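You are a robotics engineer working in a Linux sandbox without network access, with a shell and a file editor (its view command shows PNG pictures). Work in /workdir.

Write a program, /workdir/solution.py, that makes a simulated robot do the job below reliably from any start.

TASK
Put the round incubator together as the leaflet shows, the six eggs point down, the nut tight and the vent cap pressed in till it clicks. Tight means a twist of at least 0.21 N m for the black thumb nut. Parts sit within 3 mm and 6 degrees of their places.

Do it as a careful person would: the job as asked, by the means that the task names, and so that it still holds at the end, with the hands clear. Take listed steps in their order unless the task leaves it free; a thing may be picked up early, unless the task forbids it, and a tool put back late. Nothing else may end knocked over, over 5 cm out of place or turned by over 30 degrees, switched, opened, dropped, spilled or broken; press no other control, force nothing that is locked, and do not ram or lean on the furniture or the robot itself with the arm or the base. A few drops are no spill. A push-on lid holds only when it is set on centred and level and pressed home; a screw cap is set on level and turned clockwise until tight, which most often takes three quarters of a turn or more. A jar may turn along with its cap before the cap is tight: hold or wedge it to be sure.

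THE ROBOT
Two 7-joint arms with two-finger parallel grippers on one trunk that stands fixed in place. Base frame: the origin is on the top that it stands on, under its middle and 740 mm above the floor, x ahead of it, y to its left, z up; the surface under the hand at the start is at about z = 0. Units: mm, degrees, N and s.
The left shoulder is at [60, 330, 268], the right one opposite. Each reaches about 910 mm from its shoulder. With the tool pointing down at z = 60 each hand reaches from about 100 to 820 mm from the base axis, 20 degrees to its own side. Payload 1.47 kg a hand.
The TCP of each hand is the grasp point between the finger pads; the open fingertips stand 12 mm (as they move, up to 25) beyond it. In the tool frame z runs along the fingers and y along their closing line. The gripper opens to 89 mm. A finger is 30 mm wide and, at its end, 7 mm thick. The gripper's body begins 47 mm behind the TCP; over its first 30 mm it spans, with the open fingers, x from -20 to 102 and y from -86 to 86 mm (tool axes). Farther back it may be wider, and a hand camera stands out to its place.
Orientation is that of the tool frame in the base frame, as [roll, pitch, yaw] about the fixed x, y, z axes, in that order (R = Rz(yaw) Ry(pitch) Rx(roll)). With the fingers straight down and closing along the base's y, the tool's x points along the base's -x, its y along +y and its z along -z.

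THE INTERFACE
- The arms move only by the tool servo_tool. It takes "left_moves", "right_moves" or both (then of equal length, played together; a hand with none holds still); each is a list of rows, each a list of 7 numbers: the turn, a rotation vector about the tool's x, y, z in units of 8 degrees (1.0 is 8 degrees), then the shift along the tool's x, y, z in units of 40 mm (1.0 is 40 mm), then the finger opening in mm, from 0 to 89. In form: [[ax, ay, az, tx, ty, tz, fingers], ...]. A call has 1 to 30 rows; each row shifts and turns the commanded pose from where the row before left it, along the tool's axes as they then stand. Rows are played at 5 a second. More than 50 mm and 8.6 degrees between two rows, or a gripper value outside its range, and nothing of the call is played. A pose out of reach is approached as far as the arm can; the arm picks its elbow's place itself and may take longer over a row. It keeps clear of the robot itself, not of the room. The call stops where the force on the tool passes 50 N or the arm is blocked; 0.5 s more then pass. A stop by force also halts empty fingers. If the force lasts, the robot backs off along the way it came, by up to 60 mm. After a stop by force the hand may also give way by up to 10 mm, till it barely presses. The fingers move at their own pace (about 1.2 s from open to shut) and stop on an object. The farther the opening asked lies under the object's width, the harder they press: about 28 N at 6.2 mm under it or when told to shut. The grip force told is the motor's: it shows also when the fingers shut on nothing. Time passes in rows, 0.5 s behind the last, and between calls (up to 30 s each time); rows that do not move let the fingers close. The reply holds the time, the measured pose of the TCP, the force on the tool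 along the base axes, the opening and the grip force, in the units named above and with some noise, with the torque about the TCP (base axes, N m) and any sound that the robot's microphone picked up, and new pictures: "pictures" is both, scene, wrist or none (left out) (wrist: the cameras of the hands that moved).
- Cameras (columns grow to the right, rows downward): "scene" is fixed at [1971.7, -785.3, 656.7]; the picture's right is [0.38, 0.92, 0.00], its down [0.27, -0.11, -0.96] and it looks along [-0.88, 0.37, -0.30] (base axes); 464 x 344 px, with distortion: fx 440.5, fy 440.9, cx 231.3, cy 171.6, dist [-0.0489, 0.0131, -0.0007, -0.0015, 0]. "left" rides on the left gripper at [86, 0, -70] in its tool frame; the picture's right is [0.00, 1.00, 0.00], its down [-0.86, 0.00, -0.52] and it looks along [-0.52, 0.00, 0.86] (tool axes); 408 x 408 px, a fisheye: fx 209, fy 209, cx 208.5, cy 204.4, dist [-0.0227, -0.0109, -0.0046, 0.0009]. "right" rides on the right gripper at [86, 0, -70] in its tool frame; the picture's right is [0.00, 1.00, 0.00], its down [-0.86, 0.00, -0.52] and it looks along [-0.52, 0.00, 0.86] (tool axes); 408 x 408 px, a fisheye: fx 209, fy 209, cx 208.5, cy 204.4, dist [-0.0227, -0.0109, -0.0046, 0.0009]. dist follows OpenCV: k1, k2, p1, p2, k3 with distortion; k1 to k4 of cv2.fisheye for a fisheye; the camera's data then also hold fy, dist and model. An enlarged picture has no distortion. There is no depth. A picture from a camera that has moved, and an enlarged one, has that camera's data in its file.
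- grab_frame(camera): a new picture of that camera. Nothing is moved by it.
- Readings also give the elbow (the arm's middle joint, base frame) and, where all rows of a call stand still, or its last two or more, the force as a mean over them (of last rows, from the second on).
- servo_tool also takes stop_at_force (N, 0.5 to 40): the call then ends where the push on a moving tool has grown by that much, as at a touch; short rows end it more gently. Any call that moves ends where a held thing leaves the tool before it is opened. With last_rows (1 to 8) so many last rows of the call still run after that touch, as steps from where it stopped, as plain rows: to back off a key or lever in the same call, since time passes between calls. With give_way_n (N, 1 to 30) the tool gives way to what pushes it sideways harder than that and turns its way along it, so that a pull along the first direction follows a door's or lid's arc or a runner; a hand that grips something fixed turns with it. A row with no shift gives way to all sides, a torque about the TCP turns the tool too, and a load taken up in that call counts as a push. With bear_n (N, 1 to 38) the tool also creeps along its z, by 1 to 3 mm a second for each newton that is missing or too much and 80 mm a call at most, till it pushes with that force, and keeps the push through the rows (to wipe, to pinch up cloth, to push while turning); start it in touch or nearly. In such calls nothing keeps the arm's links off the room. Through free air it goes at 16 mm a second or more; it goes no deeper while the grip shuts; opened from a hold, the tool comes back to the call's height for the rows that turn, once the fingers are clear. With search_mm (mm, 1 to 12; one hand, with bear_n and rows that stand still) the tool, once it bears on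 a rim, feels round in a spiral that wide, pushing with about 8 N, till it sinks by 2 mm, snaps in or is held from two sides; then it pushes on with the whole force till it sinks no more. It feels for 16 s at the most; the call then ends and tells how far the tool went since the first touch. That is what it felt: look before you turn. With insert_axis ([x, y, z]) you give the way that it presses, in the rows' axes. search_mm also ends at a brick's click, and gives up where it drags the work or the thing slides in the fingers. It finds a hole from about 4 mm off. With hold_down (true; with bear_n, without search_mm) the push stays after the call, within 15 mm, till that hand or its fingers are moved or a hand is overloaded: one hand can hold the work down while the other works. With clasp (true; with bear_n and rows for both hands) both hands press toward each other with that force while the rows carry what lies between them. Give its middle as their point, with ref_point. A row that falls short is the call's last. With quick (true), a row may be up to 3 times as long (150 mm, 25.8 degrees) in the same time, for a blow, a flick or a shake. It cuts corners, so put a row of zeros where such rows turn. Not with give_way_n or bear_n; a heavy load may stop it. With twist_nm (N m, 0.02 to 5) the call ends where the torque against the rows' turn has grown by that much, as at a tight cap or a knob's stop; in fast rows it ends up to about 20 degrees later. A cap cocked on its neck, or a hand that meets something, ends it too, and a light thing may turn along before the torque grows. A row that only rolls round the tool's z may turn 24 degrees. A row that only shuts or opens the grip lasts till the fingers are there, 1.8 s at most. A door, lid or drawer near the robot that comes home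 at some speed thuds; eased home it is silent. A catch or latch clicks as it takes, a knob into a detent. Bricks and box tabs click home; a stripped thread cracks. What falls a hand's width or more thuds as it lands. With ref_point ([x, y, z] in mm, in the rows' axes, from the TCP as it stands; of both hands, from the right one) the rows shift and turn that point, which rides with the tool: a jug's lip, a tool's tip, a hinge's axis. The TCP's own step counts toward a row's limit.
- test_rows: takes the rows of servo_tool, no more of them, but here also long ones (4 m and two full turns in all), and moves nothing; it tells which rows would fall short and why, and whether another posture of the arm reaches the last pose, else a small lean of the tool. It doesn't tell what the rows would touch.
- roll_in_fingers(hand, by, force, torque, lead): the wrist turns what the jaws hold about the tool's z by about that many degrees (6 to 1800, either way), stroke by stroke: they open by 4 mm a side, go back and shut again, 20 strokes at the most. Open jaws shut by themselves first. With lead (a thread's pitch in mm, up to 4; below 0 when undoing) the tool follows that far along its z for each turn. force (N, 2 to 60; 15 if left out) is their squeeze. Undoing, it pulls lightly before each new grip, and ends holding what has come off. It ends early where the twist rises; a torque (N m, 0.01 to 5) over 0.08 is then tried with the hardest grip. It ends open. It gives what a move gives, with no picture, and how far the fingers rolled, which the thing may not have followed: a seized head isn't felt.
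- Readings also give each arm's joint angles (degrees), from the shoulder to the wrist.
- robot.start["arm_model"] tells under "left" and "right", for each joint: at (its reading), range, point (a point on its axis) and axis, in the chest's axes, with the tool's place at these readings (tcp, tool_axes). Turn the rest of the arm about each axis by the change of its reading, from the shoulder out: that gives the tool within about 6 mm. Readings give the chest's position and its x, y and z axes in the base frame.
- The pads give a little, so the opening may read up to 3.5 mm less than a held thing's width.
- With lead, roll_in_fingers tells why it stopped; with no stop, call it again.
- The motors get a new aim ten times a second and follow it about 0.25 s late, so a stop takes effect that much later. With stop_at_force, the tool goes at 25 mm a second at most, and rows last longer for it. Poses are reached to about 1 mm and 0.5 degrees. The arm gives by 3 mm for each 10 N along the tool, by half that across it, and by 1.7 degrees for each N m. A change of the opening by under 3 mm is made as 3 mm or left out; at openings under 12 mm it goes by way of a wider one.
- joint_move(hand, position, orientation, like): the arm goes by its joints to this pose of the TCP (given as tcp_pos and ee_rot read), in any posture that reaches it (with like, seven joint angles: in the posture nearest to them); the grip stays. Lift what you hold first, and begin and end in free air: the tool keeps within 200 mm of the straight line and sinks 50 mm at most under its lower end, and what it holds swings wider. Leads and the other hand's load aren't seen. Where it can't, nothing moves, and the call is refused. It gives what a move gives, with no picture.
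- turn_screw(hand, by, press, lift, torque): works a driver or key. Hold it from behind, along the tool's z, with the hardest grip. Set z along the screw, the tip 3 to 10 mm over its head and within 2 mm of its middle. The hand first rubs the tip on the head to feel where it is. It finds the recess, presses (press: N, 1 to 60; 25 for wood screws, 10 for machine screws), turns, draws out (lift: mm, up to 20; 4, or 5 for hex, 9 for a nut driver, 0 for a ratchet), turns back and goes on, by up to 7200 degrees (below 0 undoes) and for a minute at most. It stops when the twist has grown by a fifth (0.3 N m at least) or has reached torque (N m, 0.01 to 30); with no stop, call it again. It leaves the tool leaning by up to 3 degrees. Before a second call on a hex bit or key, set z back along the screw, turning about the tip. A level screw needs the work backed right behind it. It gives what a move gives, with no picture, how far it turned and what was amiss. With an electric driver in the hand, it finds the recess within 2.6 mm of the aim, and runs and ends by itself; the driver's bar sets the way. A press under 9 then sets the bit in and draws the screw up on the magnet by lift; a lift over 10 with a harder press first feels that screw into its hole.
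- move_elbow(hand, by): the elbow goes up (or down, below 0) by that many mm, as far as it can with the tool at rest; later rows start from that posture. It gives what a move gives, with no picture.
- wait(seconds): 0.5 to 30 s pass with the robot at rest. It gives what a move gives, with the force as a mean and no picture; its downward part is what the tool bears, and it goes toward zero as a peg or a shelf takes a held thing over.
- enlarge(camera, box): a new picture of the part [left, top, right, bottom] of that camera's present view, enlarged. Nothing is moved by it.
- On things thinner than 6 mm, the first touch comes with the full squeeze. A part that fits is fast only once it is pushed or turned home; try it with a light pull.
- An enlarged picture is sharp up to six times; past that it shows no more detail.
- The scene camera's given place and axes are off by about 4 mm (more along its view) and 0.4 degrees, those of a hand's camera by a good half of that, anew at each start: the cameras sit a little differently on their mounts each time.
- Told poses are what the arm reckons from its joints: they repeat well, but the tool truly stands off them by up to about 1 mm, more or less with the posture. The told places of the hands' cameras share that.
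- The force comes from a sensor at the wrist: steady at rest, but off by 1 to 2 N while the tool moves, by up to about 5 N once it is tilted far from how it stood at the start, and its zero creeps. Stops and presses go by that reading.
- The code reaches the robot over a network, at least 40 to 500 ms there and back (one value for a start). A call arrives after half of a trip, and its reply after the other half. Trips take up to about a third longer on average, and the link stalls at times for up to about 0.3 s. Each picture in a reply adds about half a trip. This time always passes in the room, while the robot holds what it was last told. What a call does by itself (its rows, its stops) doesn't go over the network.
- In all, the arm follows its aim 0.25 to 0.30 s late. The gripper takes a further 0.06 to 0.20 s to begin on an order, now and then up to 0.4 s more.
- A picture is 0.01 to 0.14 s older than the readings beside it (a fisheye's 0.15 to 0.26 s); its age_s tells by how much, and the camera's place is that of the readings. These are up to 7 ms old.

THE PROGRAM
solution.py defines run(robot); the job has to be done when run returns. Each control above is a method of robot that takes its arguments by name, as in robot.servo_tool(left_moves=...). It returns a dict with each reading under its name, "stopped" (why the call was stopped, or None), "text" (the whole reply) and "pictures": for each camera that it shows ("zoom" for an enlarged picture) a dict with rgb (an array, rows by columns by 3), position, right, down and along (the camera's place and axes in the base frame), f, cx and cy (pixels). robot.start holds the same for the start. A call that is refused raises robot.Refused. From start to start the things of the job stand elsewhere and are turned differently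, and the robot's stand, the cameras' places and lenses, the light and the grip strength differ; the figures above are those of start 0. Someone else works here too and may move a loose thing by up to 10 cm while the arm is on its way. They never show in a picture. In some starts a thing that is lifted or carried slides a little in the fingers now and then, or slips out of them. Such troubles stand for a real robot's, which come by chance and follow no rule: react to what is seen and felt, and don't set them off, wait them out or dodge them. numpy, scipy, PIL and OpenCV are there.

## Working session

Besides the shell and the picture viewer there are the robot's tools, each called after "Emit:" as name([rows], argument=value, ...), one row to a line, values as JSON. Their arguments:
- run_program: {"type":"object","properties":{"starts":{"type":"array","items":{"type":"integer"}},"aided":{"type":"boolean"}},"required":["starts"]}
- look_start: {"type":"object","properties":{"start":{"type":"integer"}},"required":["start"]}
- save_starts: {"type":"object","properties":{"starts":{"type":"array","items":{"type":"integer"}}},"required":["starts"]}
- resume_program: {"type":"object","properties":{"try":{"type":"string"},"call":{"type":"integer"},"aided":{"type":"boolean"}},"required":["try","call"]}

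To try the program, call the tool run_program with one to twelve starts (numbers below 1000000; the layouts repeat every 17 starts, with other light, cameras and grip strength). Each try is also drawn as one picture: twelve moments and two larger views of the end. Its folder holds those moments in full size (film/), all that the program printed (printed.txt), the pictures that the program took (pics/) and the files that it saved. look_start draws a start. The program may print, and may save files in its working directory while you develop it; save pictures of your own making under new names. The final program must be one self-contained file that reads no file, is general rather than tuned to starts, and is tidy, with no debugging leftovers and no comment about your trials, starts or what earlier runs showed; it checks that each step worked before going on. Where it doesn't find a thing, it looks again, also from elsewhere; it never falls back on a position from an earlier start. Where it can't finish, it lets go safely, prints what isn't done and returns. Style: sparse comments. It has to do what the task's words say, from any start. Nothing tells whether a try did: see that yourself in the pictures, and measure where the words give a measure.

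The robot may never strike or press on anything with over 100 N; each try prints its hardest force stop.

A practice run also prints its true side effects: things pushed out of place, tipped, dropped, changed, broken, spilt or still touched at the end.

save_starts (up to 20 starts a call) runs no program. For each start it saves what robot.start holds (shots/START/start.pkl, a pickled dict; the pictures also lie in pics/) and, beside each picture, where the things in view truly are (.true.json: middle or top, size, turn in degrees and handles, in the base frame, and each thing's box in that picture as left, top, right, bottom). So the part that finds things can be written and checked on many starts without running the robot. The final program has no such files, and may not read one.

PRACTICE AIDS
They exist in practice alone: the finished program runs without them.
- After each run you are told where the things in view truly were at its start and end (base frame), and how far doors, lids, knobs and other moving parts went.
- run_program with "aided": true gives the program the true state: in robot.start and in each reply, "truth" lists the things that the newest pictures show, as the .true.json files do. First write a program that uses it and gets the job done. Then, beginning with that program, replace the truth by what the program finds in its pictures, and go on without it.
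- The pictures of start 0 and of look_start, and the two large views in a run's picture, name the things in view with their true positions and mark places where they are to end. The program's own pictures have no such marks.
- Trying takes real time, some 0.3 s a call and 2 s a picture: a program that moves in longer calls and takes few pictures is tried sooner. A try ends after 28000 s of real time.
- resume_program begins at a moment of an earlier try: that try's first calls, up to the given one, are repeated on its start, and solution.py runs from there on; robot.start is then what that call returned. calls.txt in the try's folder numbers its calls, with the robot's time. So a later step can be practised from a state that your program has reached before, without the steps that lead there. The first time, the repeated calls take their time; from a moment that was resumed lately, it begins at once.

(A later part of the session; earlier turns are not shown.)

```bash
cd /workdir; cat src/40_pictures.py src/45_fitting.py
```

```text
# ---------------------------------------------------------------- pictures

WOOD = np.array([0.30, -0.31])      # the table's log(red / green) and log(blue / green) in neutral light


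@dataclass
class Eye:
    """What has been learnt about one camera."""
    mount: np.ndarray = field(default_factory=lambda: np.zeros(6))
    casts: list = field(default_factory=list)


def ramp(value, none, full):
    return np.clip((value - none) / (full - none), 0, 1)


class Lens:
    """Where a camera stands and how it projects."""

    def __init__(self, data, eye, tool):
        self.data, self.eye, self.tool = data, eye, tool
        self.told = pose(np.array([data["right"], data["down"], data["along"]]).T, data["position"])

    def frame(self, mount=None):
        mount = self.eye.mount if mount is None else mount
        return nudged(self.told, (np.reshape(mount, (2, 3)) @ self.tool[:3, :3].T).ravel())

    def project(self, points, mount=None):
        data = self.data
        x, y, z = np.moveaxis(apply(inverse(self.frame(mount)), points), -1, 0)
        off_axis = np.maximum(np.hypot(x, y), 1e-6)
        angle = np.arctan2(off_axis, z)
        if data.get("model") == "fisheye":
            angle = np.minimum(angle, 1.4)
            radius = angle * np.polyval([*data["dist"][::-1], 1], angle ** 2)
        else:
            radius = np.tan(np.minimum(angle, 1.2))
            if data.get("dist") is not None:
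                radius = radius * np.polyval([*data["dist"][1::-1], 1], np.minimum(radius, 1) ** 2)
        scale = radius / off_axis
        return np.stack([data["cx"] + data["f"] * x * scale, data["cy"] + data.get("fy", data["f"]) * y * scale], -1)

    def scale(self, points):
        """Pixels to the millimetre."""
        return self.data["f"] / norm(points - self.told[:3, 3])


class Picture(Lens):
    def __init__(self, data, eye, tool):
        super().__init__(data, eye, tool)
        rgb = data["rgb"].astype(np.float32)
        self.wide = data.get("dist") is not None
        self.image = cv2.GaussianBlur(rgb, (0, 0), 0.8)
        red, green, blue = cv2.split(np.log(cv2.GaussianBlur(rgb, (0, 0), 1.0 if self.wide else 1.8) + 4))
        self.chroma, self.light = np.dstack([red - green, blue - green]), green
        self.clear = np.ones(green.shape, np.uint8)
        if data.get("model") == "fisheye":
            rows, columns = np.indices(green.shape)
            self.clear[np.hypot(columns - data["cx"], rows - data["cy"]) > 218] = 0
        self.shares, self.slopes = {}, {}
        self.blockers = ()          # solids that may stand between the camera and what is looked for

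    def hide(self, points, margin=0):
        """Marks the picture of a convex body as not to be used."""
        ahead = points[apply(inverse(self.told), points)[:, 2] > 5]
        if len(ahead) > 2:
            hull = cv2.convexHull(np.round(self.project(ahead)).astype(np.int32))
            cv2.fillConvexPoly(self.clear, hull, 0)
            cv2.polylines(self.clear, [hull], True, 0, 1 + 2 * int(margin * self.scale(ahead).mean()))

    def hide_balls(self, balls):
        for ball in balls[norm(balls[:, :3] - self.told[:3, 3]) > balls[:, 3] + 5]:
            self.hide(ball[:3] + ball[3] * SPHERE)

    def hide_gripper(self, tool, opening):
        tip, half = fingertip(opening), opening / 2
        for side in (-1, 1):
            for x, y, z in ((15, 7.5, (0, 22, 45)), (8, 13.5, (11, 25, 45))):
                self.hide(apply(tool, list(product((-x, x), (side * half, side * (half + y)), tip - np.array(z)))), 1.2)
        self.hide_balls(placed(gripper_balls(opening), tool)[gripper_balls(opening)[:, 3] > 6])
        self.hide(apply(tool, list(product((0, 22), np.linspace(-42, 42, 7), (-47, -58, -70)))), 1)

    def hide_solids(self, solids):
        for x, y, _, radius, bottom, top, _ in solids:
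            self.hide(np.vstack([polar(radius, np.arange(0, 360, 30), z) + (x, y, 0) for z in (bottom, top)]))

    def without(self, stand):
        """The same picture with the leaflet's stand hidden."""
        other = copy(self)
        other.clear = self.clear.copy()
        across = np.linspace(-STAND_HALF_WIDTH, STAND_HALF_WIDTH, 7)
        for end, sides in product(STAND[1:], zip(across, across[1:])) if stand else ():
            other.hide(apply(stand.pose, [(x, *yz) for x in sides for yz in np.linspace(STAND[0], end, 5)]), 3)
        return other

    def sample(self, image, pixels):
        rows = pixels.astype(np.float32).reshape((-1,) + pixels.shape[-2:])
        values = cv2.remap(image.astype(np.float32, copy=False), rows, None, cv2.INTER_LINEAR)
        return values.reshape(pixels.shape[:-1] + image.shape[2:])

    def edge_strength(self, pixels, normals, colour=None, spread=1):
        """How sharply the picture, or its share of a colour, changes along the normals; 0 where it is hidden."""
        if (colour, spread) not in self.slopes:
            image = self.image if colour is None else 100 * cv2.GaussianBlur(self.share(colour), (0, 0), 1.2)[..., None]
            down, right = np.gradient(image, axis=(0, 1))
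            slopes = np.dstack([(right * right).sum(2), 2 * (right * down).sum(2), (down * down).sum(2)])
            self.slopes[colour, spread] = cv2.blur(slopes, (spread, spread))
        slopes = self.sample(self.slopes[colour, spread] * self.clear[..., None], pixels)
        x, y = normals[..., 0], normals[..., 1]
        return np.sqrt(np.abs(slopes[..., 0] * x * x + slopes[..., 1] * x * y + slopes[..., 2] * y * y))

    def learn_cast(self):
        """Notes how the table's colour comes out in this camera."""
        pixels = self.project(plane((100, -300), (800, 300), 10, 0))
        chroma = self.sample(self.chroma, pixels)[self.sample(self.clear, pixels) > 0]
        wood = chroma[norm(chroma - WOOD) < 0.2]
        if len(wood) > 400:
            self.eye.casts.append(np.median(wood, 0) - WOOD)

    def share(self, colour):
        """How well each pixel fits a colour, from 0 to 1."""
        if colour not in self.shares:
            u, v = np.moveaxis(self.chroma - (np.median(self.eye.casts, 0) if self.eye.casts else 0), -1, 0)
            wood = ramp(u, 0.11, 0.17) * ramp(v, -0.08, -0.15) * ramp(v, -0.6, -0.5) * ramp(u + v, 0.24, 0.16)
            lit = self.light[(wood > 0.5) & (self.clear > 0)]
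            light = self.light - (np.median(lit) if len(lit) > 500 else 4.5)
            neutral = ramp(np.abs(u), 0.18, 0.1) * ramp(np.abs(v + 0.04), 0.26, 0.18)
            self.shares = {name: share.astype(np.float32) for name, share in {
                "wood": wood,
                "table": wood * ramp(u, 0.19, 0.24),
                "ground": np.maximum(wood, ramp(u, -0.04, -0.1) * ramp(v, -0.25, -0.35) * ramp(v - u, 0, -0.1)),
                "blue": ramp(v - 0.3 * u, 0.1, 0.22) * ramp(u, 0, -0.1) * ramp(v, 0.04, 0.12),
                "teal": ramp(u, -0.16, -0.32) * ramp(v, 0.12, 0.04) * ramp(v - u, 0, 0.12),
                "orange": ramp(v, -0.46, -0.62) * ramp(u, 0.2, 0.3),
                "red": ramp(u + v, 0.16, 0.32) * ramp(u, 0.2, 0.3),
                "egg": ramp(u, -0.04, -0.11) * ramp(u, -0.36, -0.28) * ramp(np.abs(v + 0.02), 0.2, 0.13)
                * ramp(light, -0.35, -0.1),
                "black": ramp(u - v, 0.4, 0.2) * ramp(np.abs(u), 0.25, 0.15) * ramp(v, 0.25, 0.15)
                * ramp(light, 0.25, 0),
                "pale": neutral * ramp(light, -0.5, -0.2),
            }.items()}
        return self.shares[colour]


SPHERE = np.vstack([polar(np.cos(e), np.arange(0, 360, 45), np.sin(e)) for e in np.linspace(-1.2, 1.2, 5)])


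def plane(low, high, step, z):
    x, y = np.meshgrid(np.arange(low[0], high[0], step), np.arange(low[1], high[1], step), indexing="ij")
    return np.dstack([x, y, np.full(x.shape, z)]).astype(float)


def disc(radius):
    size = np.arange(-np.ceil(radius), np.ceil(radius) + 1)
    return ramp(np.hypot(*np.meshgrid(size, size)), radius + 0.5, radius - 0.5).astype(np.float32)


def band(inner, outer):
    kernel = disc(outer)
    if inner > 0:
        kernel -= np.pad(disc(inner), (len(kernel) - len(disc(inner))) // 2)
    return kernel / kernel.sum()



# ---------------------------------------------------------------- fitting shapes to edges

SLACK = 0.6         # how far the views from different postures of an arm disagree


def polygon(radius, z):
    """The corners of a round part's section."""
    return polar(radius, np.linspace(0, 360, 32 if radius > 50 else 24, endpoint=False), z)


def rim_marks(radius, z, x, y):
    corners = polygon(radius, z) + (x, y, 0)
    sides, count = np.roll(corners, -1, 0) - corners, 1 + int(radius / 20)
    return np.vstack([np.c_[corners + sides * (i + 0.5) / count, sides] for i in range(count)])


def silhouette(kind, camera, count):
    """Points around a body as it is seen from the camera's place, with their tangents."""
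    body = np.vstack([polygon(*section) for section in kind.outline])
    along, *across = np.linalg.svd([kind.middle - camera])[2]
    flat = (body - camera) @ np.transpose(across) / ((body - camera) @ along)[:, None]
    corners = cv2.convexHull((1000 * flat).astype(np.float32), returnPoints=False).ravel()
    corners = np.r_[corners, corners[0]]
    way = np.r_[0, np.cumsum(norm(np.diff(flat[corners], axis=0)))]
    points, ahead, behind = (
        np.transpose([np.interp((np.arange(count) + lead) / count * way[-1] % way[-1], way, axis)
                      for axis in body[corners].T]) for lead in (0, 0.3, -0.3))
    rays = (points - camera) / norm(points - camera)[:, None]
    return np.c_[points, ahead - behind - rays * ((ahead - behind) * rays).sum(1, keepdims=True)]


def stand_marks(camera):
    """The edges of the leaflet's stand that its board does not hide from the camera's place."""
    marks, (front, top, _) = stand_points(15)[1], STAND
    board = inverse(shift(0, *front) @ turn(x=bearing(top - front)))
    points, camera = apply(board, marks[:, :3]), apply(board, camera)
    if camera[2] < 0:
        return marks[norm(points[:, 1:]) > 1]
    x, y, _ = (points + (camera - points) * points[:, 2:] / (points[:, 2:] - camera[2])).T
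    return marks[(points[:, 2] > -1) | (np.abs(x) > STAND_HALF_WIDTH) | (y > norm(top - front))]


def marks_of(thing, picture):
    """The edges that a thing should show in a picture: rows of a point and its tangent, in the thing's frame."""
    camera = apply(inverse(thing.pose), picture.told[:3, 3])
    if thing.name == "stand":
        return stand_marks(camera)
    kind = thing.kind
    marks = [silhouette(kind, camera, 64 if kind.radius < 50 else 120)] if kind.outline else []
    marks += [rim_marks(*rim) for rim in kind.rims if (camera[2] > rim[1]) == (rim[1] > 0)]
    marks = np.vstack(marks + [np.empty((0, 6))])
    rays = (camera - marks[:, :3]) / norm(camera - marks[:, :3])[:, None]
    along = marks[:, None, :3] + rays[:, None] * np.cumsum(np.linspace(2.5, 7, 22))[:, None]
    seen = np.ones(len(marks), bool)
    if thing.name in ("cap", "nut"):
        seen &= solid_distances(np.array(kind.solids), marks[:, :3]).min(1) < 0.7
    if kind.turns:
        seen &= solid_distances(np.array(kind.solids), along).min((1, 2)) > -1
    if len(picture.blockers):
        seen &= solid_distances(picture.blockers, apply(thing.pose, along)).min((1, 2)) > 0.5
    return marks[seen] if seen.any() else marks[:1]


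def drawn(marks, poses, lens):
    """Where marks fall in a picture, and their normals there."""
    pixels = lens.project(apply(poses, marks[:, :3]))
    tangents = lens.project(apply(poses, marks[:, :3] + 0.01 * marks[:, 3:])) - pixels
    return pixels, tangents[..., ::-1] * (1, -1) / np.maximum(norm(tangents), 1e-9)[..., None]


def around(start, reach, step, turns=(0,), axes=np.eye(4)):
    """Poses shifted about in the plane of the first two axes, and turned about the third."""
    span = step * np.arange(-(reach // step), reach // step + 1)
    shifts = np.array(list(product(span, span))) @ axes[:3, :2].T
    poses = np.repeat([nudged(start, np.r_[0, 0, 0, angle * axes[:3, 2]]) for angle in turns], len(shifts), 0)
    poses[:, :3, 3] += np.tile(shifts, (len(turns), 1))
    return poses


def search(thing, pictures, reach, step, turns=(0,), axes=np.eye(4), colour=None):
    """Gives a thing the pose around its present one that lies best on the pictures' edges."""
    poses, score = around(thing.pose, reach, step, turns, axes), 0
    for picture in pictures:
        spread = 1 + 2 * int(step * picture.scale(thing.middle) / 2)
        strength = picture.edge_strength(*drawn(marks_of(thing, picture), poses, picture), colour, spread)
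        score = score + (strength / (strength + 10)).mean(1)
    thing.pose = poses[np.argmax(score)]


def nearest_edges(picture, pixels, normals, reach, colour):
    """How far along each normal the edge lies, and whether there is one."""
    offsets = np.arange(-np.ceil(reach) - 1, np.ceil(reach) + 1.1, 0.5)
    along = pixels[:, None] + normals[:, None] * offsets[:, None]
    profile = cv2.GaussianBlur(picture.edge_strength(along, normals[:, None], colour), (5, 1), 1.2)
    before, here, after = profile[:, :-2], profile[:, 1:-1], profile[:, 2:]
    peaks = here * (here >= before) * (here > after) * np.exp(-(offsets[1:-1] / reach) ** 2)
    best = np.arange(len(pixels)), np.argmax(peaks, 1)
    fine = 0.25 * (before - after)[best] / np.minimum((before - 2 * here + after)[best], -1e-6)
    clear = picture.sample(picture.clear, along).min(1) > 0.5
    return offsets[1:-1][best[1]] + fine, clear & (peaks[best] > 0) & (here[best] > 3), clear


def freedoms(x=0.0, y=0.0, z=0.0, roll=0.0, pitch=0.0, yaw=0.0, axes=np.eye(4), pivot=(0, 0, 0)):
    """The ways in which a pose may change, each as large as is usual; the pivot is given from its origin."""
    sizes = np.diag([x, y, z, roll, pitch, yaw])
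    changes = sizes[sizes.any(1)] @ np.kron(np.eye(2), axes[:3, :3].T)
    changes[:, :3] += np.cross(pivot, np.radians(changes[:, 3:]))
    return changes


def tumbling(thing, shifted, tilted):
    """The freedoms of a thing that may lie any way."""
    return freedoms(shifted, shifted, shifted, tilted, tilted, 3 * bool(thing.kind.turns), thing.pose,
                    thing.middle - thing.pose[:3, 3])


def fit(thing, pictures, freedom, reaches=(2.5, 1.5, 1.0, 0.7), colour=None, calibrate=False):
    """Moves a thing, and with calibrate the camera on its mount, onto the edges; gives the share that it meets."""
    mounting = freedoms(2.5, 2.5, 2.5, 0.3, 0.3, 0.3)
    start, count = thing.pose, len(freedom)
    # Close views from different postures of the arm may each be off by a little.
    loose = [picture for picture in pictures if not picture.wide and len(pictures) > 1 and not calibrate]
    values = np.zeros(count + 6 * calibrate + 2 * len(loose))
    if calibrate:
        values[count:] = pictures[0].eye.mount / np.diag(mounting)

    def slack(picture, values):
        if picture not in loose:
            return 0
        return SLACK * picture.scale(start[:3, 3]) * values[count:].reshape(-1, 2)[loose.index(picture)]

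    def misses(values):
        moved = nudged(start, values[:count] @ freedom)
        mount = values[count:] @ mounting if calibrate else None
        return np.concatenate([((picture.project(apply(moved, points), mount) + slack(picture, values) - edges) * normals).sum(1)
                               for picture, points, edges, normals in matches])

    for reach in reaches:
        matches, widths, expected = [], [], 0
        for picture in pictures:
            marks = marks_of(thing, picture)
            pixels, normals = drawn(marks, thing.pose, picture)
            pixels += slack(picture, values)
            width = max(1.5, reach * picture.scale(thing.pose[:3, 3]))
            offsets, found, clear = nearest_edges(picture, pixels, normals, width, colour)
            if found.any():
                matches.append((picture, marks[found, :3], (pixels + normals * offsets[:, None])[found], normals[found]))
                widths += [width] * found.sum()
            expected += clear.sum()
        if len(widths) < 12:
            return 0.0
        widths, miss = np.array(widths), misses(values)
        slopes = np.transpose([(misses(values + 0.01 * unit) - miss) / 0.01 for unit in np.eye(len(values))])
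        change = np.zeros(len(values))
        for _ in range(8):
            weights = 0.3 / (0.15 + (0.3 * widths) ** 2 * (0.3 + ((miss + slopes @ change) / (0.3 * widths)) ** 2))
            change = -np.linalg.solve(slopes.T * weights @ slopes + np.eye(len(values)), slopes.T * weights @ miss + values)
        values = values + change
        thing.pose = nudged(start, values[:count] @ freedom)
        if calibrate:
            pictures[0].eye.mount = values[count:] @ mounting
    return float(np.exp(-(misses(values) / (0.6 * widths)) ** 2).sum() / max(expected, 30))
```

```bash
cd /workdir; cat src/50_finding.py src/60_rig.py
```

```text
# ---------------------------------------------------------------- finding things

class Table:
    """Where the table top reaches, and where it has been seen bare."""
    STEP = 5

    def __init__(self, pictures):
        self.grid = plane((-300, -1000), (1400, 1000), self.STEP, 0)
        views = sum(p.sample(p.share("table") * p.clear, p.project(self.grid)) > 0.6 for p in pictures)
        bare = cv2.morphologyEx(np.uint8(views >= 2), cv2.MORPH_OPEN, np.ones((7, 7)))
        _, patches, sizes, _ = cv2.connectedComponentsWithStats(bare)
        if len(sizes) < 2:
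            raise Trouble("the table is not in sight")
        top = np.zeros_like(bare)
        cv2.fillConvexPoly(top, cv2.convexHull(cv2.findNonZero(np.uint8(patches == 1 + np.argmax(sizes[1:, 4])))), 1)
        self.bare = views >= 1
        inward, outward = (cv2.distanceTransform(area, cv2.DIST_L2, 5) for area in (top, 1 - top))
        self.inside = self.STEP * (inward - outward)

    def depth(self, points):
        """How far inside the edge the points lie."""
        cells = np.round((points[..., :2] - self.grid[0, 0, :2]) / self.STEP).astype(int)
        cells = np.clip(cells, 0, np.array(self.inside.shape) - 1)
        return self.inside[cells[..., 0], cells[..., 1]]


def stand_points(spacing):
    """Points on the stand's board and foot, and rows of a point and its tangent along their edges."""
    across = np.linspace(-STAND_HALF_WIDTH, STAND_HALF_WIDTH, round(420 / spacing) + 1)
    faces, edges = [], []
    for end in STAND[1:]:
        side = np.linspace(STAND[0], end, round(norm(end - STAND[0]) / spacing) + 1)
        along = np.r_[0, end - STAND[0]] / norm(end - STAND[0])
        faces += [(x, *yz) for x in across for yz in side]
        edges += [(x, *yz, *along) for x in across[[0, -1]] for yz in side[1:-1]]
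        edges += [(x, *yz, 1, 0, 0) for x in across[1:-1] for yz in side[[0, -1]]]
    return np.array(faces), np.array(edges)


def fit_stand(stand, pictures):
    """Fits the stand with its lowest corner on the table; gives a score for the edges that are met."""
    shares = []
    for reaches, colour in ((7, 6), "ground"), ((8, 6, 5), None), ((5, 4), None):
        stand.pose = upward(stand.pose, -apply(stand.pose, stand_points(50)[0])[:, 2].min())
        shares.append(fit(stand, pictures, freedoms(5, 5, 0, 2, 2, 2), reaches, colour))
    return shares[0] / 2 + shares[2]


def find_stand(pictures, table, last=None):
    """The leaflet's stand: it is pale, has long straight edges, and no ground shows through it."""
    step, rim, brush = 3 * table.STEP, 20, np.ones((5, 5))
    cells = np.array([table.grid[::3, ::3] + (0, 0, z) for z in range(0, 330, step)])
    through = pale = border = 0
    for picture in pictures:
        ground, sheet = (cv2.morphologyEx(np.uint8(picture.share(colour) * picture.clear > 0.5), cv2.MORPH_OPEN, brush)
                         for colour in ("ground", "pale"))
        off_edge = cv2.distanceTransform(1 - (cv2.dilate(ground, brush) & cv2.dilate(sheet, brush)), cv2.DIST_L2, 3)
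        pixels, scale = picture.project(cells), picture.scale(cells)
        through = through + (picture.sample(cv2.distanceTransform(ground, cv2.DIST_L2, 3), pixels) > 12 * scale)
        pale = pale + picture.sample(sheet, pixels)
        border = border + (picture.sample(99 - off_edge, pixels) > 99 - 8 * scale)
    solid = np.float32(np.minimum(pale, 3) / 6 - np.minimum(through, 2))
    border = np.float32(np.minimum(border, 5) / 5 * (through == 0))
    places = cells[0, rim:-rim, rim:-rim]
    beyond = table.depth(places) < -40

    def gathered(volume, points):
        steps = np.clip(np.round(points / step).astype(int), (-rim, -rim, 0), (rim, rim, len(volume) - 1))
        return sum(volume[z, rim + x:, rim + y:][:len(places), :places.shape[1]] for x, y, z in steps) / len(steps)

    faces, edges = stand_points(50)
    guesses = []
    for roll, heading in product((0, 10, -10, 60, 75, 90, 120, -99), range(0, 360, 6)):
        turned = turn(z=heading) @ turn(x=roll)
        turned[2, 3] = -apply(turned, faces)[:, 2].min()
        score = gathered(solid, apply(turned, faces)) + gathered(border, apply(turned, edges[:, :3])) - 9 * beyond
        place = places[np.unravel_index(np.argmax(score), score.shape)]
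        guesses.append((score.max() - abs(roll) / 1000, Thing("stand", shift(*place) @ turned)))

    def refined(guess):
        score, stand = guess
        fit(stand, pictures, freedoms(15, 15, 3, 3, 2, 4), (20, 14, 10, 7), "ground")
        return fit_stand(stand, pictures) + 0.3 * score

    guesses = sorted(guesses, key=lambda guess: -guess[0])[:10]
    score, stand = max(guesses + [(guesses[0][0], copy(last))] * bool(last), key=refined)
    return stand if score > 0.45 else None


def find_holder(pictures, table, others):
    """The egg holder: a pale plate with six wells."""
    pale = sum(p.sample(p.share("pale") * p.clear, p.project(table.grid + (0, 0, 10))) for p in pictures)
    covered = np.float32(np.minimum(pale, 3) / 3 * (table.inside > 0) - table.bare)
    for other in others:
        covered[norm(table.grid - other.pose[:3, 3]) < other.kind.radius] = 0
    best = (0.3, None)
    for heading in range(0, 180, 5):
        local = apply(turn(z=-heading), plane((-120, -120), (121, 121), table.STEP, 0))
        plate = np.float32((np.abs(local[..., :2]) < (98, 64)).all(-1))
        score = cv2.filter2D(covered, -1, plate / plate.sum())
        if score.max() > best[0]:
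            place = table.grid[np.unravel_index(np.argmax(score), score.shape)]
            best = score.max(), Thing("holder", shift(*place) @ turn(z=heading))
    if best[1]:
        search(best[1], pictures, 12, 3, (-6, -3, 0, 3, 6))
        fit(best[1], pictures, freedoms(4, 4, yaw=3), (3, 2))
    return best[1]


def spots(name, pictures, table, others, centre=(490, 0, 0), reach=800, count=4):
    """The likeliest places where a kind of thing stands beside the others, as (score, position), best first."""
    kind = KINDS[name]
    step = 2.0 if reach < 200 and kind.radius < 50 else 4.0
    height = {"carousel": 14, "dome": 90}.get(name, kind.middle[2])
    span = reach + kind.radius + 16
    grid = plane(np.subtract(centre, span), np.add(centre, span), step, centre[2] + height)
    core = band(17 * (name == "dome") / step, np.interp(kind.radius, (15, 21, 24), (0.55, 0.8, 1)) * kind.radius / step)
    halo = band((kind.radius + 6) / step, (kind.radius + 16) / step)
    hits, bare = [], []
    for picture in pictures:
        pixels = picture.project(grid)
        clear = picture.sample(picture.clear, pixels)
        colour, wood = (picture.sample(picture.share(colour), pixels) * clear for colour in (kind.colour, "wood"))
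        beside = clear - wood if name == "nut" else colour
        hits.append(cv2.filter2D(colour, -1, core) / np.maximum(cv2.filter2D(clear, -1, core), 0.7)
                    - cv2.filter2D(beside, -1, halo) / np.maximum(cv2.filter2D(clear, -1, halo), 0.3) / 2)
        bare.append(cv2.filter2D(wood, -1, core))
    best = min(3, (len(pictures) + 1) // 2)
    score = np.sort(hits, 0)[-best:].mean(0) - np.sort(bare, 0)[-best:].mean(0) ** 2
    score[(table.depth(grid) < 0) | (norm((grid - centre)[..., :2]) > reach)] = -9
    for other in others:
        if other.name != "holder" or name != "egg":
            for x, y, _, radius, *_ in solids_of(other):
                score[np.hypot(grid[..., 0] - x, grid[..., 1] - y) < radius + kind.radius - 12] = -9
    found = []
    for _ in range(count):
        cell = np.unravel_index(np.argmax(score), score.shape)
        found.append((float(score[cell]), np.r_[grid[cell][:2], centre[2]]))
        score[norm(grid - grid[cell]) < 1.6 * kind.radius] = -9
    return found


def best_views(thing, pictures, count=5):
    def worth(picture):
        pixels = picture.project(thing.middle + thing.kind.radius * SPHERE)
        return picture.sample(picture.clear, pixels).mean() ** 2 * picture.scale(thing.middle)
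    return sorted(pictures, key=worth)[-count:]


def match(thing, pictures, reach=9, turned=False):
    """Fits a thing that is about where it is thought to be, at its known height; gives the share of its edges that are met."""
    pictures, kind, level = best_views(thing, pictures), thing.kind, thing.pose[2, 3]
    if turned and kind.turns:
        search(thing, pictures, 40, 4, colour=kind.colour)
        search(thing, pictures, reach, 3, np.arange(-180 / kind.turns, 180 / kind.turns, 3))
    yaw = 3 * bool(kind.turns)
    search(thing, pictures, reach, 3, colour=kind.colour)
    fit(thing, pictures, freedoms(4, 4, yaw=yaw), (5, 3), kind.colour)
    search(thing, pictures, 6.5, np.clip(2 / pictures[-1].scale(thing.middle), 0.8, 3))
    met = fit(thing, pictures, freedoms(4, 4, 0.6, yaw=yaw))
    thing.pose = upward(thing.pose, level - thing.pose[2, 3])
    if turned and thing.name == "base":
        def panel(base):
            points = apply(base, [(110, y, 40) for y in (-20, 0, 20)])
            return sum(p.sample(p.share("teal"), p.project(points)).sum() for p in pictures)
        thing.pose = max((thing.pose @ turn(z=angle) for angle in (0, 120, 240)), key=panel)
    return met


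def best_of(thing, starts, judge):
    """Gives a thing the best pose that is reached from one of the starts, without spinning it about its axis."""
    trials = [Thing(thing.name, start) for start in starts]
    met, best = max(((judge(trial), trial.pose) for trial in trials), key=lambda pair: pair[0])
    thing.pose = best if thing.kind.turns else best @ turn(z=bearing((inverse(best) @ thing.pose)[:, 0]))
    return met


def match_on_table(thing, pictures):
    """Finds out whether a thing stands, lies or is upside down, and where exactly."""
    kind, place, pictures = thing.kind, thing.middle[:2], best_views(thing, pictures)

    def judge(trial):
        if trial.stance == "lying":
            search(trial, pictures, 12, 3, colour=kind.colour)
            for reaches, colour in ((6, 5, 4), kind.colour), ((6, 4, 3), "wood"), ((2.5, 2, 1.5, 1, 0.7, 0.7), None):
                along = turn(z=bearing(trial.pose[:, 2]))
                met = fit(trial, pictures, freedoms(3, 3, 0.6, 0, 1.5, 20, along, trial.middle - trial.pose[:3, 3]), reaches, colour)
            trial.pose = kind.resting(trial.pose, *trial.middle[:2])
            met -= min(abs(tilt_of(trial.pose) - kind.lies[0]) / 250, 0.06)
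        else:
            met = match(trial, pictures)
        return met - 0.07 * (trial.stance != "upright") - 0.04 * (len(marks_of(trial, pictures[-1])) <= 64)

    starts, close = [kind.resting(levelled(thing.pose), *place)], not pictures[-1].wide
    if kind.lies and not (close and match(Thing(thing.name, starts[0]), pictures) > 0.8):
        starts += [kind.resting(turn(z=angle) @ turn(y=tilt), *place) for angle in range(0, 360, 45) for tilt in kind.lies]
        starts += [kind.resting(turn(x=180), *place)] * close + [thing.pose] * (thing.stance == "lying")
    return best_of(thing, starts, judge)


def match_in_well(thing, pictures):
    """Finds out where an egg stands in the holder, and how it leans."""
    pictures = best_views(thing, pictures)

    def judge(trial):
        match(trial, pictures)
        return fit(trial, pictures, freedoms(2, 2, 0.5, 7, 7, pivot=trial.kind.middle), (3, 2.5, 2, 1.5, 1, 0.7, 0.7))

    return best_of(thing, [shift(*thing.middle[:2], 4)], judge)


def match_propped(thing, pictures):
    """Finds out where exactly a thing is that rests on others."""
    def judge(trial):
        return fit(trial, pictures, tumbling(trial, 1.5, 3), (4, 3, 2, 1.5, 1, 0.7))

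    shifted = copy(thing)
    search(shifted, pictures, 6, 1.5)
    return best_of(thing, [thing.pose, shifted.pose], judge)


def match_any_way(thing, pictures):
    """Finds out from several sides how a thing lies whose middle is about known."""
    kind, pictures = thing.kind, best_views(thing, pictures)
    tilts = (45, 90, 135, 170) if kind.lies else (12, 28)

    def judge(trial):
        if kind.turns:
            search(trial, pictures, 12, 4, np.arange(0, 360 / kind.turns, 5), trial.pose)
        fit(trial, pictures, tumbling(trial, 4, 10), (7, 5, 3), kind.colour)
        return fit(trial, pictures, tumbling(trial, 3, 8), (3, 2.5, 2, 1.5, 1, 0.7)) - tilt_of(trial.pose) / 3000

    return best_of(thing, [shift(*thing.middle) @ turn(z=heading) @ turn(y=tilt) @ shift(*-kind.middle)
                           for tilt, heading in [(0, 0), *product(tilts, range(0, 360, 45))]], judge)


# ---------------------------------------------------------------- the controls

class Rig:
    """The robot's controls in terms of poses and pictures."""

    def __init__(self, robot):
        self.robot, self.readings = robot, robot.start
        self.arms = {hand: Arm(robot.start["arm_model"][hand], robot.start) for hand in HANDS}
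        self.eyes = {camera: Eye() for camera in (*HANDS, "scene")}
        self.lenses = {hand: Lens(robot.start["pictures"][hand], self.eyes[hand], self.tool(hand)) for hand in HANDS}
        self.opening = dict.fromkeys(HANDS, 89.0)

    def call(self, control, **arguments):
        try:
            reply = getattr(self.robot, control)(**arguments)
        except self.robot.Refused as refusal:
            raise Trouble(f"{control} was refused: {refusal}") from refusal
        self.readings = {**self.readings, **reply}
        return reply

    def read(self, hand, name):
        return np.array(self.readings[f"{hand}_{name}"], float)

    def tool(self, hand):
        rotation = Rotation.from_euler("xyz", self.read(hand, "ee_rot"), degrees=True)
        return pose(rotation.as_matrix(), self.read(hand, "tcp_pos"))

    def joints(self, hand):
        return self.read(hand, "joint angles")

    def width(self, hand):
        return float(self.read(hand, "gripper_width"))

    def gripping(self, hand):
        return self.read(hand, "grip_force") > 4 and self.width(hand) > 15

    def rows(self, hand, path):
        steps = [inverse(a) @ b for a, b in zip([self.tool(hand), *path], path)]
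        return [[*(rotation_vector(step) / 8).tolist(), *(step[:3, 3] / 40).tolist(), float(self.opening[hand])]
                for step in steps]

    def move(self, hand, *waypoints, stride=45.0, twirl=8.0, **options):
        """Goes straight from waypoint to waypoint; gives the last reply."""
        rows = self.rows(hand, spaced([self.tool(hand), *waypoints], stride, twirl))
        rows.append([0.0] * 6 + rows[-1][6:])
        for first in range(0, len(rows), 30):
            reply = self.call("servo_tool", **{f"{hand}_moves": rows[first:first + 30]}, **options)
            if reply["stopped"] or "out of reach" in reply["text"]:
                break
        return reply

    def go(self, hand, *waypoints, within=3.0, **options):
        """Moves through free air, and makes sure that the tool has arrived."""
        end = waypoints[-1]
        for _ in range(3):
            stopped = self.move(hand, *waypoints, **options)["stopped"]
            miss = norm(self.tool(hand)[:3, 3] - end[:3, 3]) + norm(rotation_vector(inverse(end) @ self.tool(hand)))
            if stopped or miss > 25:
                raise Trouble(f"the {hand} hand did not get through: {stopped or 'out of reach'}")
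            if miss < within:
                return
            waypoints = [end]
        if miss > within + 3:
            raise Trouble(f"the {hand} hand falls short")

    def creep(self, hand, step, twist=0.0):
        """Shifts the commanded pose a little along the base axes and turns it about the tool's z; gives the reply."""
        row = [0.0, 0.0, twist / 24, *(self.tool(hand)[:3, :3].T @ step / 120).tolist(), float(self.opening[hand])]
        return self.call("servo_tool", **{f"{hand}_moves": [row] * 3})

    def can_follow(self, hand, path):
        path = path[::-1][::len(path) // 30 + 1][::-1]
        return f"{hand} hand would fall short" not in self.call("test_rows", **{f"{hand}_moves": self.rows(hand, path)})

    def swing(self, hand, target, like):
        """Goes by the joints, high over the table."""
        orientation = Rotation.from_matrix(target[:3, :3]).as_euler("xyz", degrees=True)
        reply = self.call("joint_move", hand=hand, position=target[:3, 3].tolist(), orientation=orientation.tolist(),
                          like=like.tolist())
        if reply["stopped"]:
            raise Trouble(f"the {hand} arm was stopped: {reply['stopped']}")

    def grip(self, hand, opening):
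        self.opening[hand] = opening
        self.call("servo_tool", **{f"{hand}_moves": [[0.0] * 6 + [float(opening)]]})
        return self.width(hand)

    def frame(self, hand):
        """A hand camera's whole view, without the robot."""
        picture = Picture(self.call("grab_frame", camera=hand)["pictures"][hand], self.eyes[hand], self.tool(hand))
        picture.hide_solids(MAST)
        for side, arm in self.arms.items():
            picture.hide_gripper(self.tool(side), self.width(side))
            picture.hide_balls(arm.link_balls(self.joints(side))[7 * (side == hand):])
            picture.hide_solids(arm.column)
        picture.learn_cast()
        return picture

    def zoom(self, hand, centre, radius):
        """An enlarged view of a ball of space, without the fingers."""
        lens = self.lenses[hand]
        centre = apply(lens.tool @ inverse(self.tool(hand)), centre)
        size = np.array(lens.data["rgb"].shape[1::-1])
        half = np.clip(lens.data["f"] * np.arctan(radius * lens.scale(centre) / lens.data["f"]), 34, 125)
        middle = np.clip(lens.project(centre), half, size - half)
        box = np.r_[middle - half, middle + half].round().astype(int).tolist()
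        data = self.call("enlarge", camera=hand, box=box)["pictures"]["zoom"]
        picture = Picture(data, self.eyes[hand], self.tool(hand))
        picture.hide_gripper(self.tool(hand), self.width(hand))
        return picture
```

```bash
cd /workdir; cat src/70_planning.py
```

```text
# ---------------------------------------------------------------- planning

HIGH = 400          # at this height the hands are clear of everything on the table
BACK_OFF = 75       # from here a hand looks at what it is about to grip
CELL = 15           # the spacing of the places through which ways are sought


@dataclass
class Plan:
    """How one hand takes a thing to a goal."""
    thing: Thing
    hand: str
    grasp: np.ndarray       # the tool in the thing's frame
    entry: tuple            # the pose that the hand comes down from, and the arm's posture there
    path: list
    goal: np.ndarray        # the thing's pose at the end
    final: bool


def grips(thing):
    """Tool poses that grip a thing across its axis."""
    kind, frame, leans = thing.kind, thing.pose, (0, 12, 24, 36, 45, 53, 60, -12, -24, -36, -42)
    if thing.stance == "upside down":
        frame = frame @ shift(*2 * kind.middle) @ turn(x=180)
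    stances, headings = [pose(frame[:3, :3])], range(30, 360, 60) if kind.turns else range(0, 360, 15)
    if thing.stance == "lying":
        stances = [turn(*spin * frame[:3, 2]) for spin in (0, -15, 15, -30, 30)]
        headings, leans = bearing(frame[:, 2]) + np.array([0, 180]), range(-42, 61, 6)
    tools = []
    for axes, heading, lean in product(stances, headings, leans):
        sine, cosine = np.sin(np.radians(lean)), np.cos(np.radians(lean))
        pad = np.array([-8 * sine, 0, fingertip(kind.width) - 6 - 4 * abs(sine)])
        height = np.interp(abs(lean), (0, 55), kind.tips) + (6 + 4 * abs(sine)) * cosine + (15 - 8 * abs(sine)) * abs(sine)
        if thing.stance == "lying" and thing.name != "egg":
            height = kind.outline[-1][1] - 4.5
        tools.append(shift(*apply(frame, (0, 0, height))) @ axes @ pointing_down(heading, lean) @ shift(*-pad))
    return np.array(tools)


def lean_of(tools):
    return np.degrees(np.arccos(np.clip(-tools[..., 2, 2], -1, 1)))


def strain(arm, tools):
    """How awkward tool poses are for an arm."""
    wrists = apply(tools, [(0, 0, -247)])[:, 0] - arm.shoulder
    stretch = norm(wrists)
    roll = np.abs(wrapped(bearing(wrists.T) - bearing(-tools[:, :3, 1].T) + 90))
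    awkward = (np.maximum(stretch - 640, 0) / 3 + np.maximum(275 - stretch, 0) / 3 + stretch / 100 + roll / 40
               + np.maximum(roll - 130, 0) / 3)
    return np.where((stretch > 728) | (stretch < 248) | (roll > 162), np.inf, awkward)


def crowding(obstacles, opening, tools, way_out):
    """How tight it is around open fingers at the tool poses and on their way out."""
    balls = gripper_balls(opening)
    tight = np.where(obstacles.tool_room(balls, tools) < 0.5, np.inf, 0.0)
    if np.isfinite(tight).any():
        free = np.isfinite(tight)
        room = np.min([obstacles.tool_room(balls, way_out(tools[free], d)) for d in (9, 25, 50, BACK_OFF)], 0)
        tight[free] = np.where(room < 1.5, np.inf, 90 / np.clip(room, 1, 9) - 10)
    return tight


def passable(arm, obstacles, joints, path):
    """The arm's posture at the end of a path along which its links stay clear, or None."""
    postures = arm.follow(joints, path)
    return postures[-1] if postures and obstacles.arm_room(arm, postures) > 6 else None


def way_up(arm, obstacles, joints, start, opening):
    """A straight way from start to a pose high over the table: that pose and the posture there, or None."""
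    inward = np.r_[arm.shoulder[:2] - start[:2, 3], 0] / norm(arm.shoulder[:2] - start[:2, 3])
    aside, balls = np.cross(inward, (0, 0, 1)), gripper_balls(opening)
    least = min(8, obstacles.tool_room(balls, start) - 1)
    for pull, swerve in sorted(product((0, 70, 140, 220, -80), (0, -90, 90, -180, 180)), key=norm):
        top = shift(*(pull * inward + swerve * aside + (0, 0, HIGH - start[2, 3]))) @ start
        path = spaced([start, top], 30)
        if strain(arm, top[None])[0] < 35 and obstacles.tool_room(balls, path).min() > least:
            posture = passable(arm, obstacles, joints, path)
            if posture is not None:
                return top, posture
    return None


def poses_between(arm, start, end):
    """The tool at table height at start, at end and at places around them, turned more like the nearer one."""
    ends = np.array([start[:3, 3], end[:3, 3]]) * (1, 1, 0)
    places = plane(ends.min(0) - 225, ends.max(0) + 225, CELL, 0).reshape(-1, 3)
    places = places[norm(places[:, None] - ends).sum(1) < norm(ends[1] - ends[0]) + 400]
    distances = norm(places[:, None] - ends) + 0.01
    places, shares = np.vstack([ends, places]), np.r_[0, 1, distances[:, 0] / distances.sum(1)]
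    rolls = [wrapped(heading_of(tool) - bearing(tool[:3, 3] - arm.shoulder)) for tool in (start, end)]
    leans = Slerp((0, 1), Rotation.from_matrix([(turn(z=-heading_of(tool)) @ tool)[:3, :3] for tool in (start, end)]))
    headings = bearing((places - arm.shoulder).T) + np.interp(shares, (0, 1), rolls)
    tools = np.tile(np.eye(4), (len(places), 1, 1))
    tools[:, :3, :3] = (Rotation.from_rotvec(np.outer(headings, (0, 0, 1)), degrees=True) * leans(shares)).as_matrix()
    tools[:, :3, 3] = places
    return tools


def clear_heights(obstacles, balls, tools, margin):
    """How far each tool pose has to be lifted to be clear of the table, and how much more for the things on it."""
    spheres = placed(balls, tools)
    least = margin + 0.1 - (spheres[..., 2] - spheres[..., 3]).min(1)
    more = 256.0 * (obstacles.tool_room(balls, upward(tools, least)) < margin)
    blocked = np.flatnonzero(more)
    for step in (128, 64, 32, 16, 8, 4, 2) if len(blocked) else ():
        more[blocked] -= step * (obstacles.tool_room(balls, upward(tools, least + more - step)[blocked]) > margin)
    return least - 0.35 * margin, more


def cheapest_route(places, tolls):
    """The indices of neighbouring places that lead from the first to the second, or None."""
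    a, b = KDTree(places[:, :2]).query_pairs(1.5 * CELL, output_type="ndarray").T
    steps = places[a] - places[b]
    costs = (norm(steps[:, :2]) + 0.1) * (tolls[a] + tolls[b]) + np.abs(steps[:, 2])
    _, onward = dijkstra(coo_matrix((costs, (a, b)), (len(places),) * 2), False, 1, return_predecessors=True)
    route = [0]
    while route[-1] >= 0 and route[-1] != 1:
        route.append(onward[route[-1]])
    return route if route[-1] == 1 else None


def way_across(arm, obstacles, joints, start, end, hand_balls, load_balls, hover):
    """A path that carries something to a pose over end, around things rather than over them; or None."""
    balls, tools = np.vstack([hand_balls, load_balls]), poses_between(arm, start, end)
    least, more = clear_heights(obstacles, balls, tools, 13)
    heights = least + more
    heights[1] = max(heights[1], end[2, 3] + hover)
    awkward = np.where(more < 256, 1 + strain(arm, upward(tools, heights)) / 30, np.inf)
    for caution in (0.07, 0.003):
        route = cheapest_route(upward(tools, heights)[:, :3, 3], awkward + caution * more)
        if not route:
            break
        path = list(upward(tools[route], maximum_filter1d(heights[route], 3)))
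        if (obstacles.tool_room(balls, spaced(path, 15)).min() > 4
                and obstacles.tool_room(hand_balls, spaced([start, path[0]], 15) + spaced([end, path[-1]], 15)).min() > 1
                and passable(arm, obstacles, joints, spaced([start, *path[:-1:2], path[-1], end], 45, 15)) is not None):
            return path
    return None


def skimming(obstacles, balls, waypoints):
    """A path over the waypoints that is no higher than it has to be between the first and the last."""
    tools = np.array([waypoints[0], *spaced([upward(tool, waypoints[0][2, 3] - tool[2, 3]) for tool in waypoints], 10)])
    heights = np.maximum(np.add(*clear_heights(obstacles, balls, tools, 7)), 0)
    heights[-1] = max(heights[-1], waypoints[-1][2, 3] - waypoints[0][2, 3])
    along = np.r_[0, np.cumsum(norm(np.diff(tools[:, :2, 3], axis=0)))]
    return upward(tools, (heights - 1.3 * np.abs(along - along[:, None])).max(1))


def way_over_rim(arm, obstacles, joints, base, egg, start, end):
    """The path into the base on which an egg is least likely to fall far, or None.

    It is best taken in between two cups: from the top of a cup it would tumble out over the rim.
    """
    held = inverse(start) @ egg.pose
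    balls = np.vstack([gripper_balls(egg.kind.width), carried_balls(egg, inverse(held), 0)])
    over = pose(end[:3, :3], -end[:3, :3] @ apply(held, egg.kind.middle))
    gates = [[shift(*place) @ over for place in apply(base, polar((135, 85), angle))] for angle in range(0, 360, 60)]
    ways = []
    for gate in [*gates, []]:
        path = skimming(obstacles, balls, [start, *gate, end])
        x, y, z = apply(inverse(base) @ path @ held, [egg.kind.middle])[:, 0].T
        fall = z - egg.kind.middle[2] - np.where(np.hypot(x, y) < (97 if gate else 83), 40, 0)
        ways.append((ramp(fall, 40, 55).sum() + len(path) / 15, list(path)))
    for _, path in sorted(ways, key=lambda way: way[0]):
        if passable(arm, obstacles, joints, path[::2]) is not None:
            return path
    return None


def way_in(arm, obstacles, tool, opening):
    """How the arm gets down to a grip: its posture there and its entry; or None."""
    for swivel in (0, -25, 25, -50, 50):
        joints = arm.posture(tool, swivel)
        hover = backward(tool, BACK_OFF)
        posture = None if joints is None else passable(arm, obstacles, joints, [tool, *spaced([tool, hover], 40)])
        entry = None if posture is None else way_up(arm, obstacles, posture, hover, opening)
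        if entry:
            return joints, entry
    return None


def handy_goals(arm, obstacles, thing, tool, goals, extras):
    """The few best goals for a thing that is held with the tool at this pose."""
    ends = goals @ inverse(thing.pose) @ tool
    costs = extras + strain(arm, ends) + np.abs(wrapped(bearing(ends[:, :3, 1].T) - bearing(tool[:, 1]))) / 60
    costs[(lean_of(ends) > 70) | (np.abs(ends[:, 2, 1] - tool[2, 1]) > 0.2 + abs(tool[2, 1]))] = np.inf
    order = [i for i in np.argsort(costs)[:160] if np.isfinite(costs[i])]
    costs = costs[order] + crowding(obstacles, thing.kind.release, ends[order], upward) if order else []
    return [goals[order[i]] for i in np.argsort(costs)[:4] if np.isfinite(costs[i])]


def way_to(arm, obstacles, thing, tool, joints, goals):
    """The path to the first of the goals to which a held thing can be carried, and that goal; or None."""
    grasp = inverse(thing.pose) @ tool
    for goal in goals:
        there = arm.solve(goal @ grasp, joints, steps=40)
        if there is None or obstacles.arm_room(arm, [there]) < 6:
            continue
        path = way_across(arm, obstacles, joints, tool, goal @ grasp, gripper_balls(thing.kind.width),
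                          carried_balls(thing, grasp, thing.kind.sag), thing.kind.lead + 20)
        if path:
            return path, goal
    return None


def plan_move(bench, thing, goals, extras, most_lean, final):
    """The handiest way to take a thing to one of the goals, each of which has an extra cost; or None."""
    kind, tools, choices = thing.kind, grips(thing), []
    upright = lean_of(inverse(thing.pose) @ tools)
    for hand, arm in bench.rig.arms.items():
        costs = strain(arm, tools) + lean_of(tools) / 3 + (tools[:, 2, 0] < -0.1) * lean_of(tools) / 6
        costs += min(strain(arm, goals @ pointing_down(0)[None] @ shift(z=-30)))
        costs += max(0, 340 - norm(thing.middle[:2] - arm.shoulder[:2] * (1, -1))) / 6 + max(
            0, 160 - thing.middle[0]) / 6 * (thing.middle[1] * arm.shoulder[1] < 0)
        costs[upright > most_lean] = np.inf
        for bad_hand, bad in thing.refused:
            likeness = norm((tools - bad)[:, :3, :3].reshape(-1, 9))
            costs += np.where(likeness < 0.1, np.inf, np.interp(likeness, (0.2, 1), (40, 6))) if bad_hand == hand else 0
        usable = np.flatnonzero(np.isfinite(costs))
        if len(usable):
            costs[usable] += crowding(bench.obstacles(hand), kind.opening, tools[usable], backward) + final * upright[usable] / 3
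        choices += [(costs[i], hand, i) for i in usable if np.isfinite(costs[i])]

    for _, hand, index in sorted(choices)[:70]:
        arm, obstacles, tool = bench.rig.arms[hand], bench.obstacles(hand, thing), tools[index]
        handy = handy_goals(arm, obstacles, thing, tool, goals, extras)
        approach = handy and way_in(arm, obstacles, tool, kind.opening)
        way = approach and way_to(arm, obstacles, thing, tool, approach[0], handy)
        if way:
            return Plan(thing, hand, inverse(thing.pose) @ tool, approach[1], *way, final)
    return None


def stand_grips(stand):
    """Tool poses that grip the top edge of the leaflet's board."""
    edge = stand.pose @ shift(0, *STAND[1]) @ turn(x=bearing(STAND[1] - STAND[0]) - 90)
    return np.array([edge @ shift(x) @ pointing_down(heading, lean)
                     for x, heading, lean in product(range(-120, 121, 15), (0, 180), range(0, 46, 9))])


def plan_stand_move(bench, goals):
    """The handiest way to lift the leaflet's stand to one of the first goals, held near its middle; or None."""
    stand, tools, choices = bench.stand, stand_grips(bench.stand), []
    grasps = inverse(stand.pose) @ tools
    for (hand, arm), (rank, goal) in product(bench.rig.arms.items(), enumerate(goals[:25])):
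        costs = (np.maximum(strain(arm, upward(tools, 15)), strain(arm, upward(goal @ grasps, 15))) / 4
                 + np.abs(grasps[:, 0, 3]) / 5 + rank / 3)
        choices += [(costs[i], hand, i, rank) for i in np.flatnonzero(np.isfinite(costs))]
    for _, hand, index, rank in sorted(choices)[:300]:
        arm, obstacles, tool, end = bench.rig.arms[hand], bench.obstacles(hand), tools[index], goals[rank] @ grasps[index]
        path = upward(np.array([tool, goals[rank] @ inverse(levelled(stand.pose)) @ tool, end]), 18)
        approach = obstacles.tool_room(gripper_balls(STAND_OPENING), tool) > 2 and way_in(arm, obstacles, tool, STAND_OPENING)
        if approach and arm.follow(approach[0], spaced([tool, *path, end], 20)):
            return Plan(stand, hand, grasps[index], approach[1], list(path), goals[rank], False)
    return None
```

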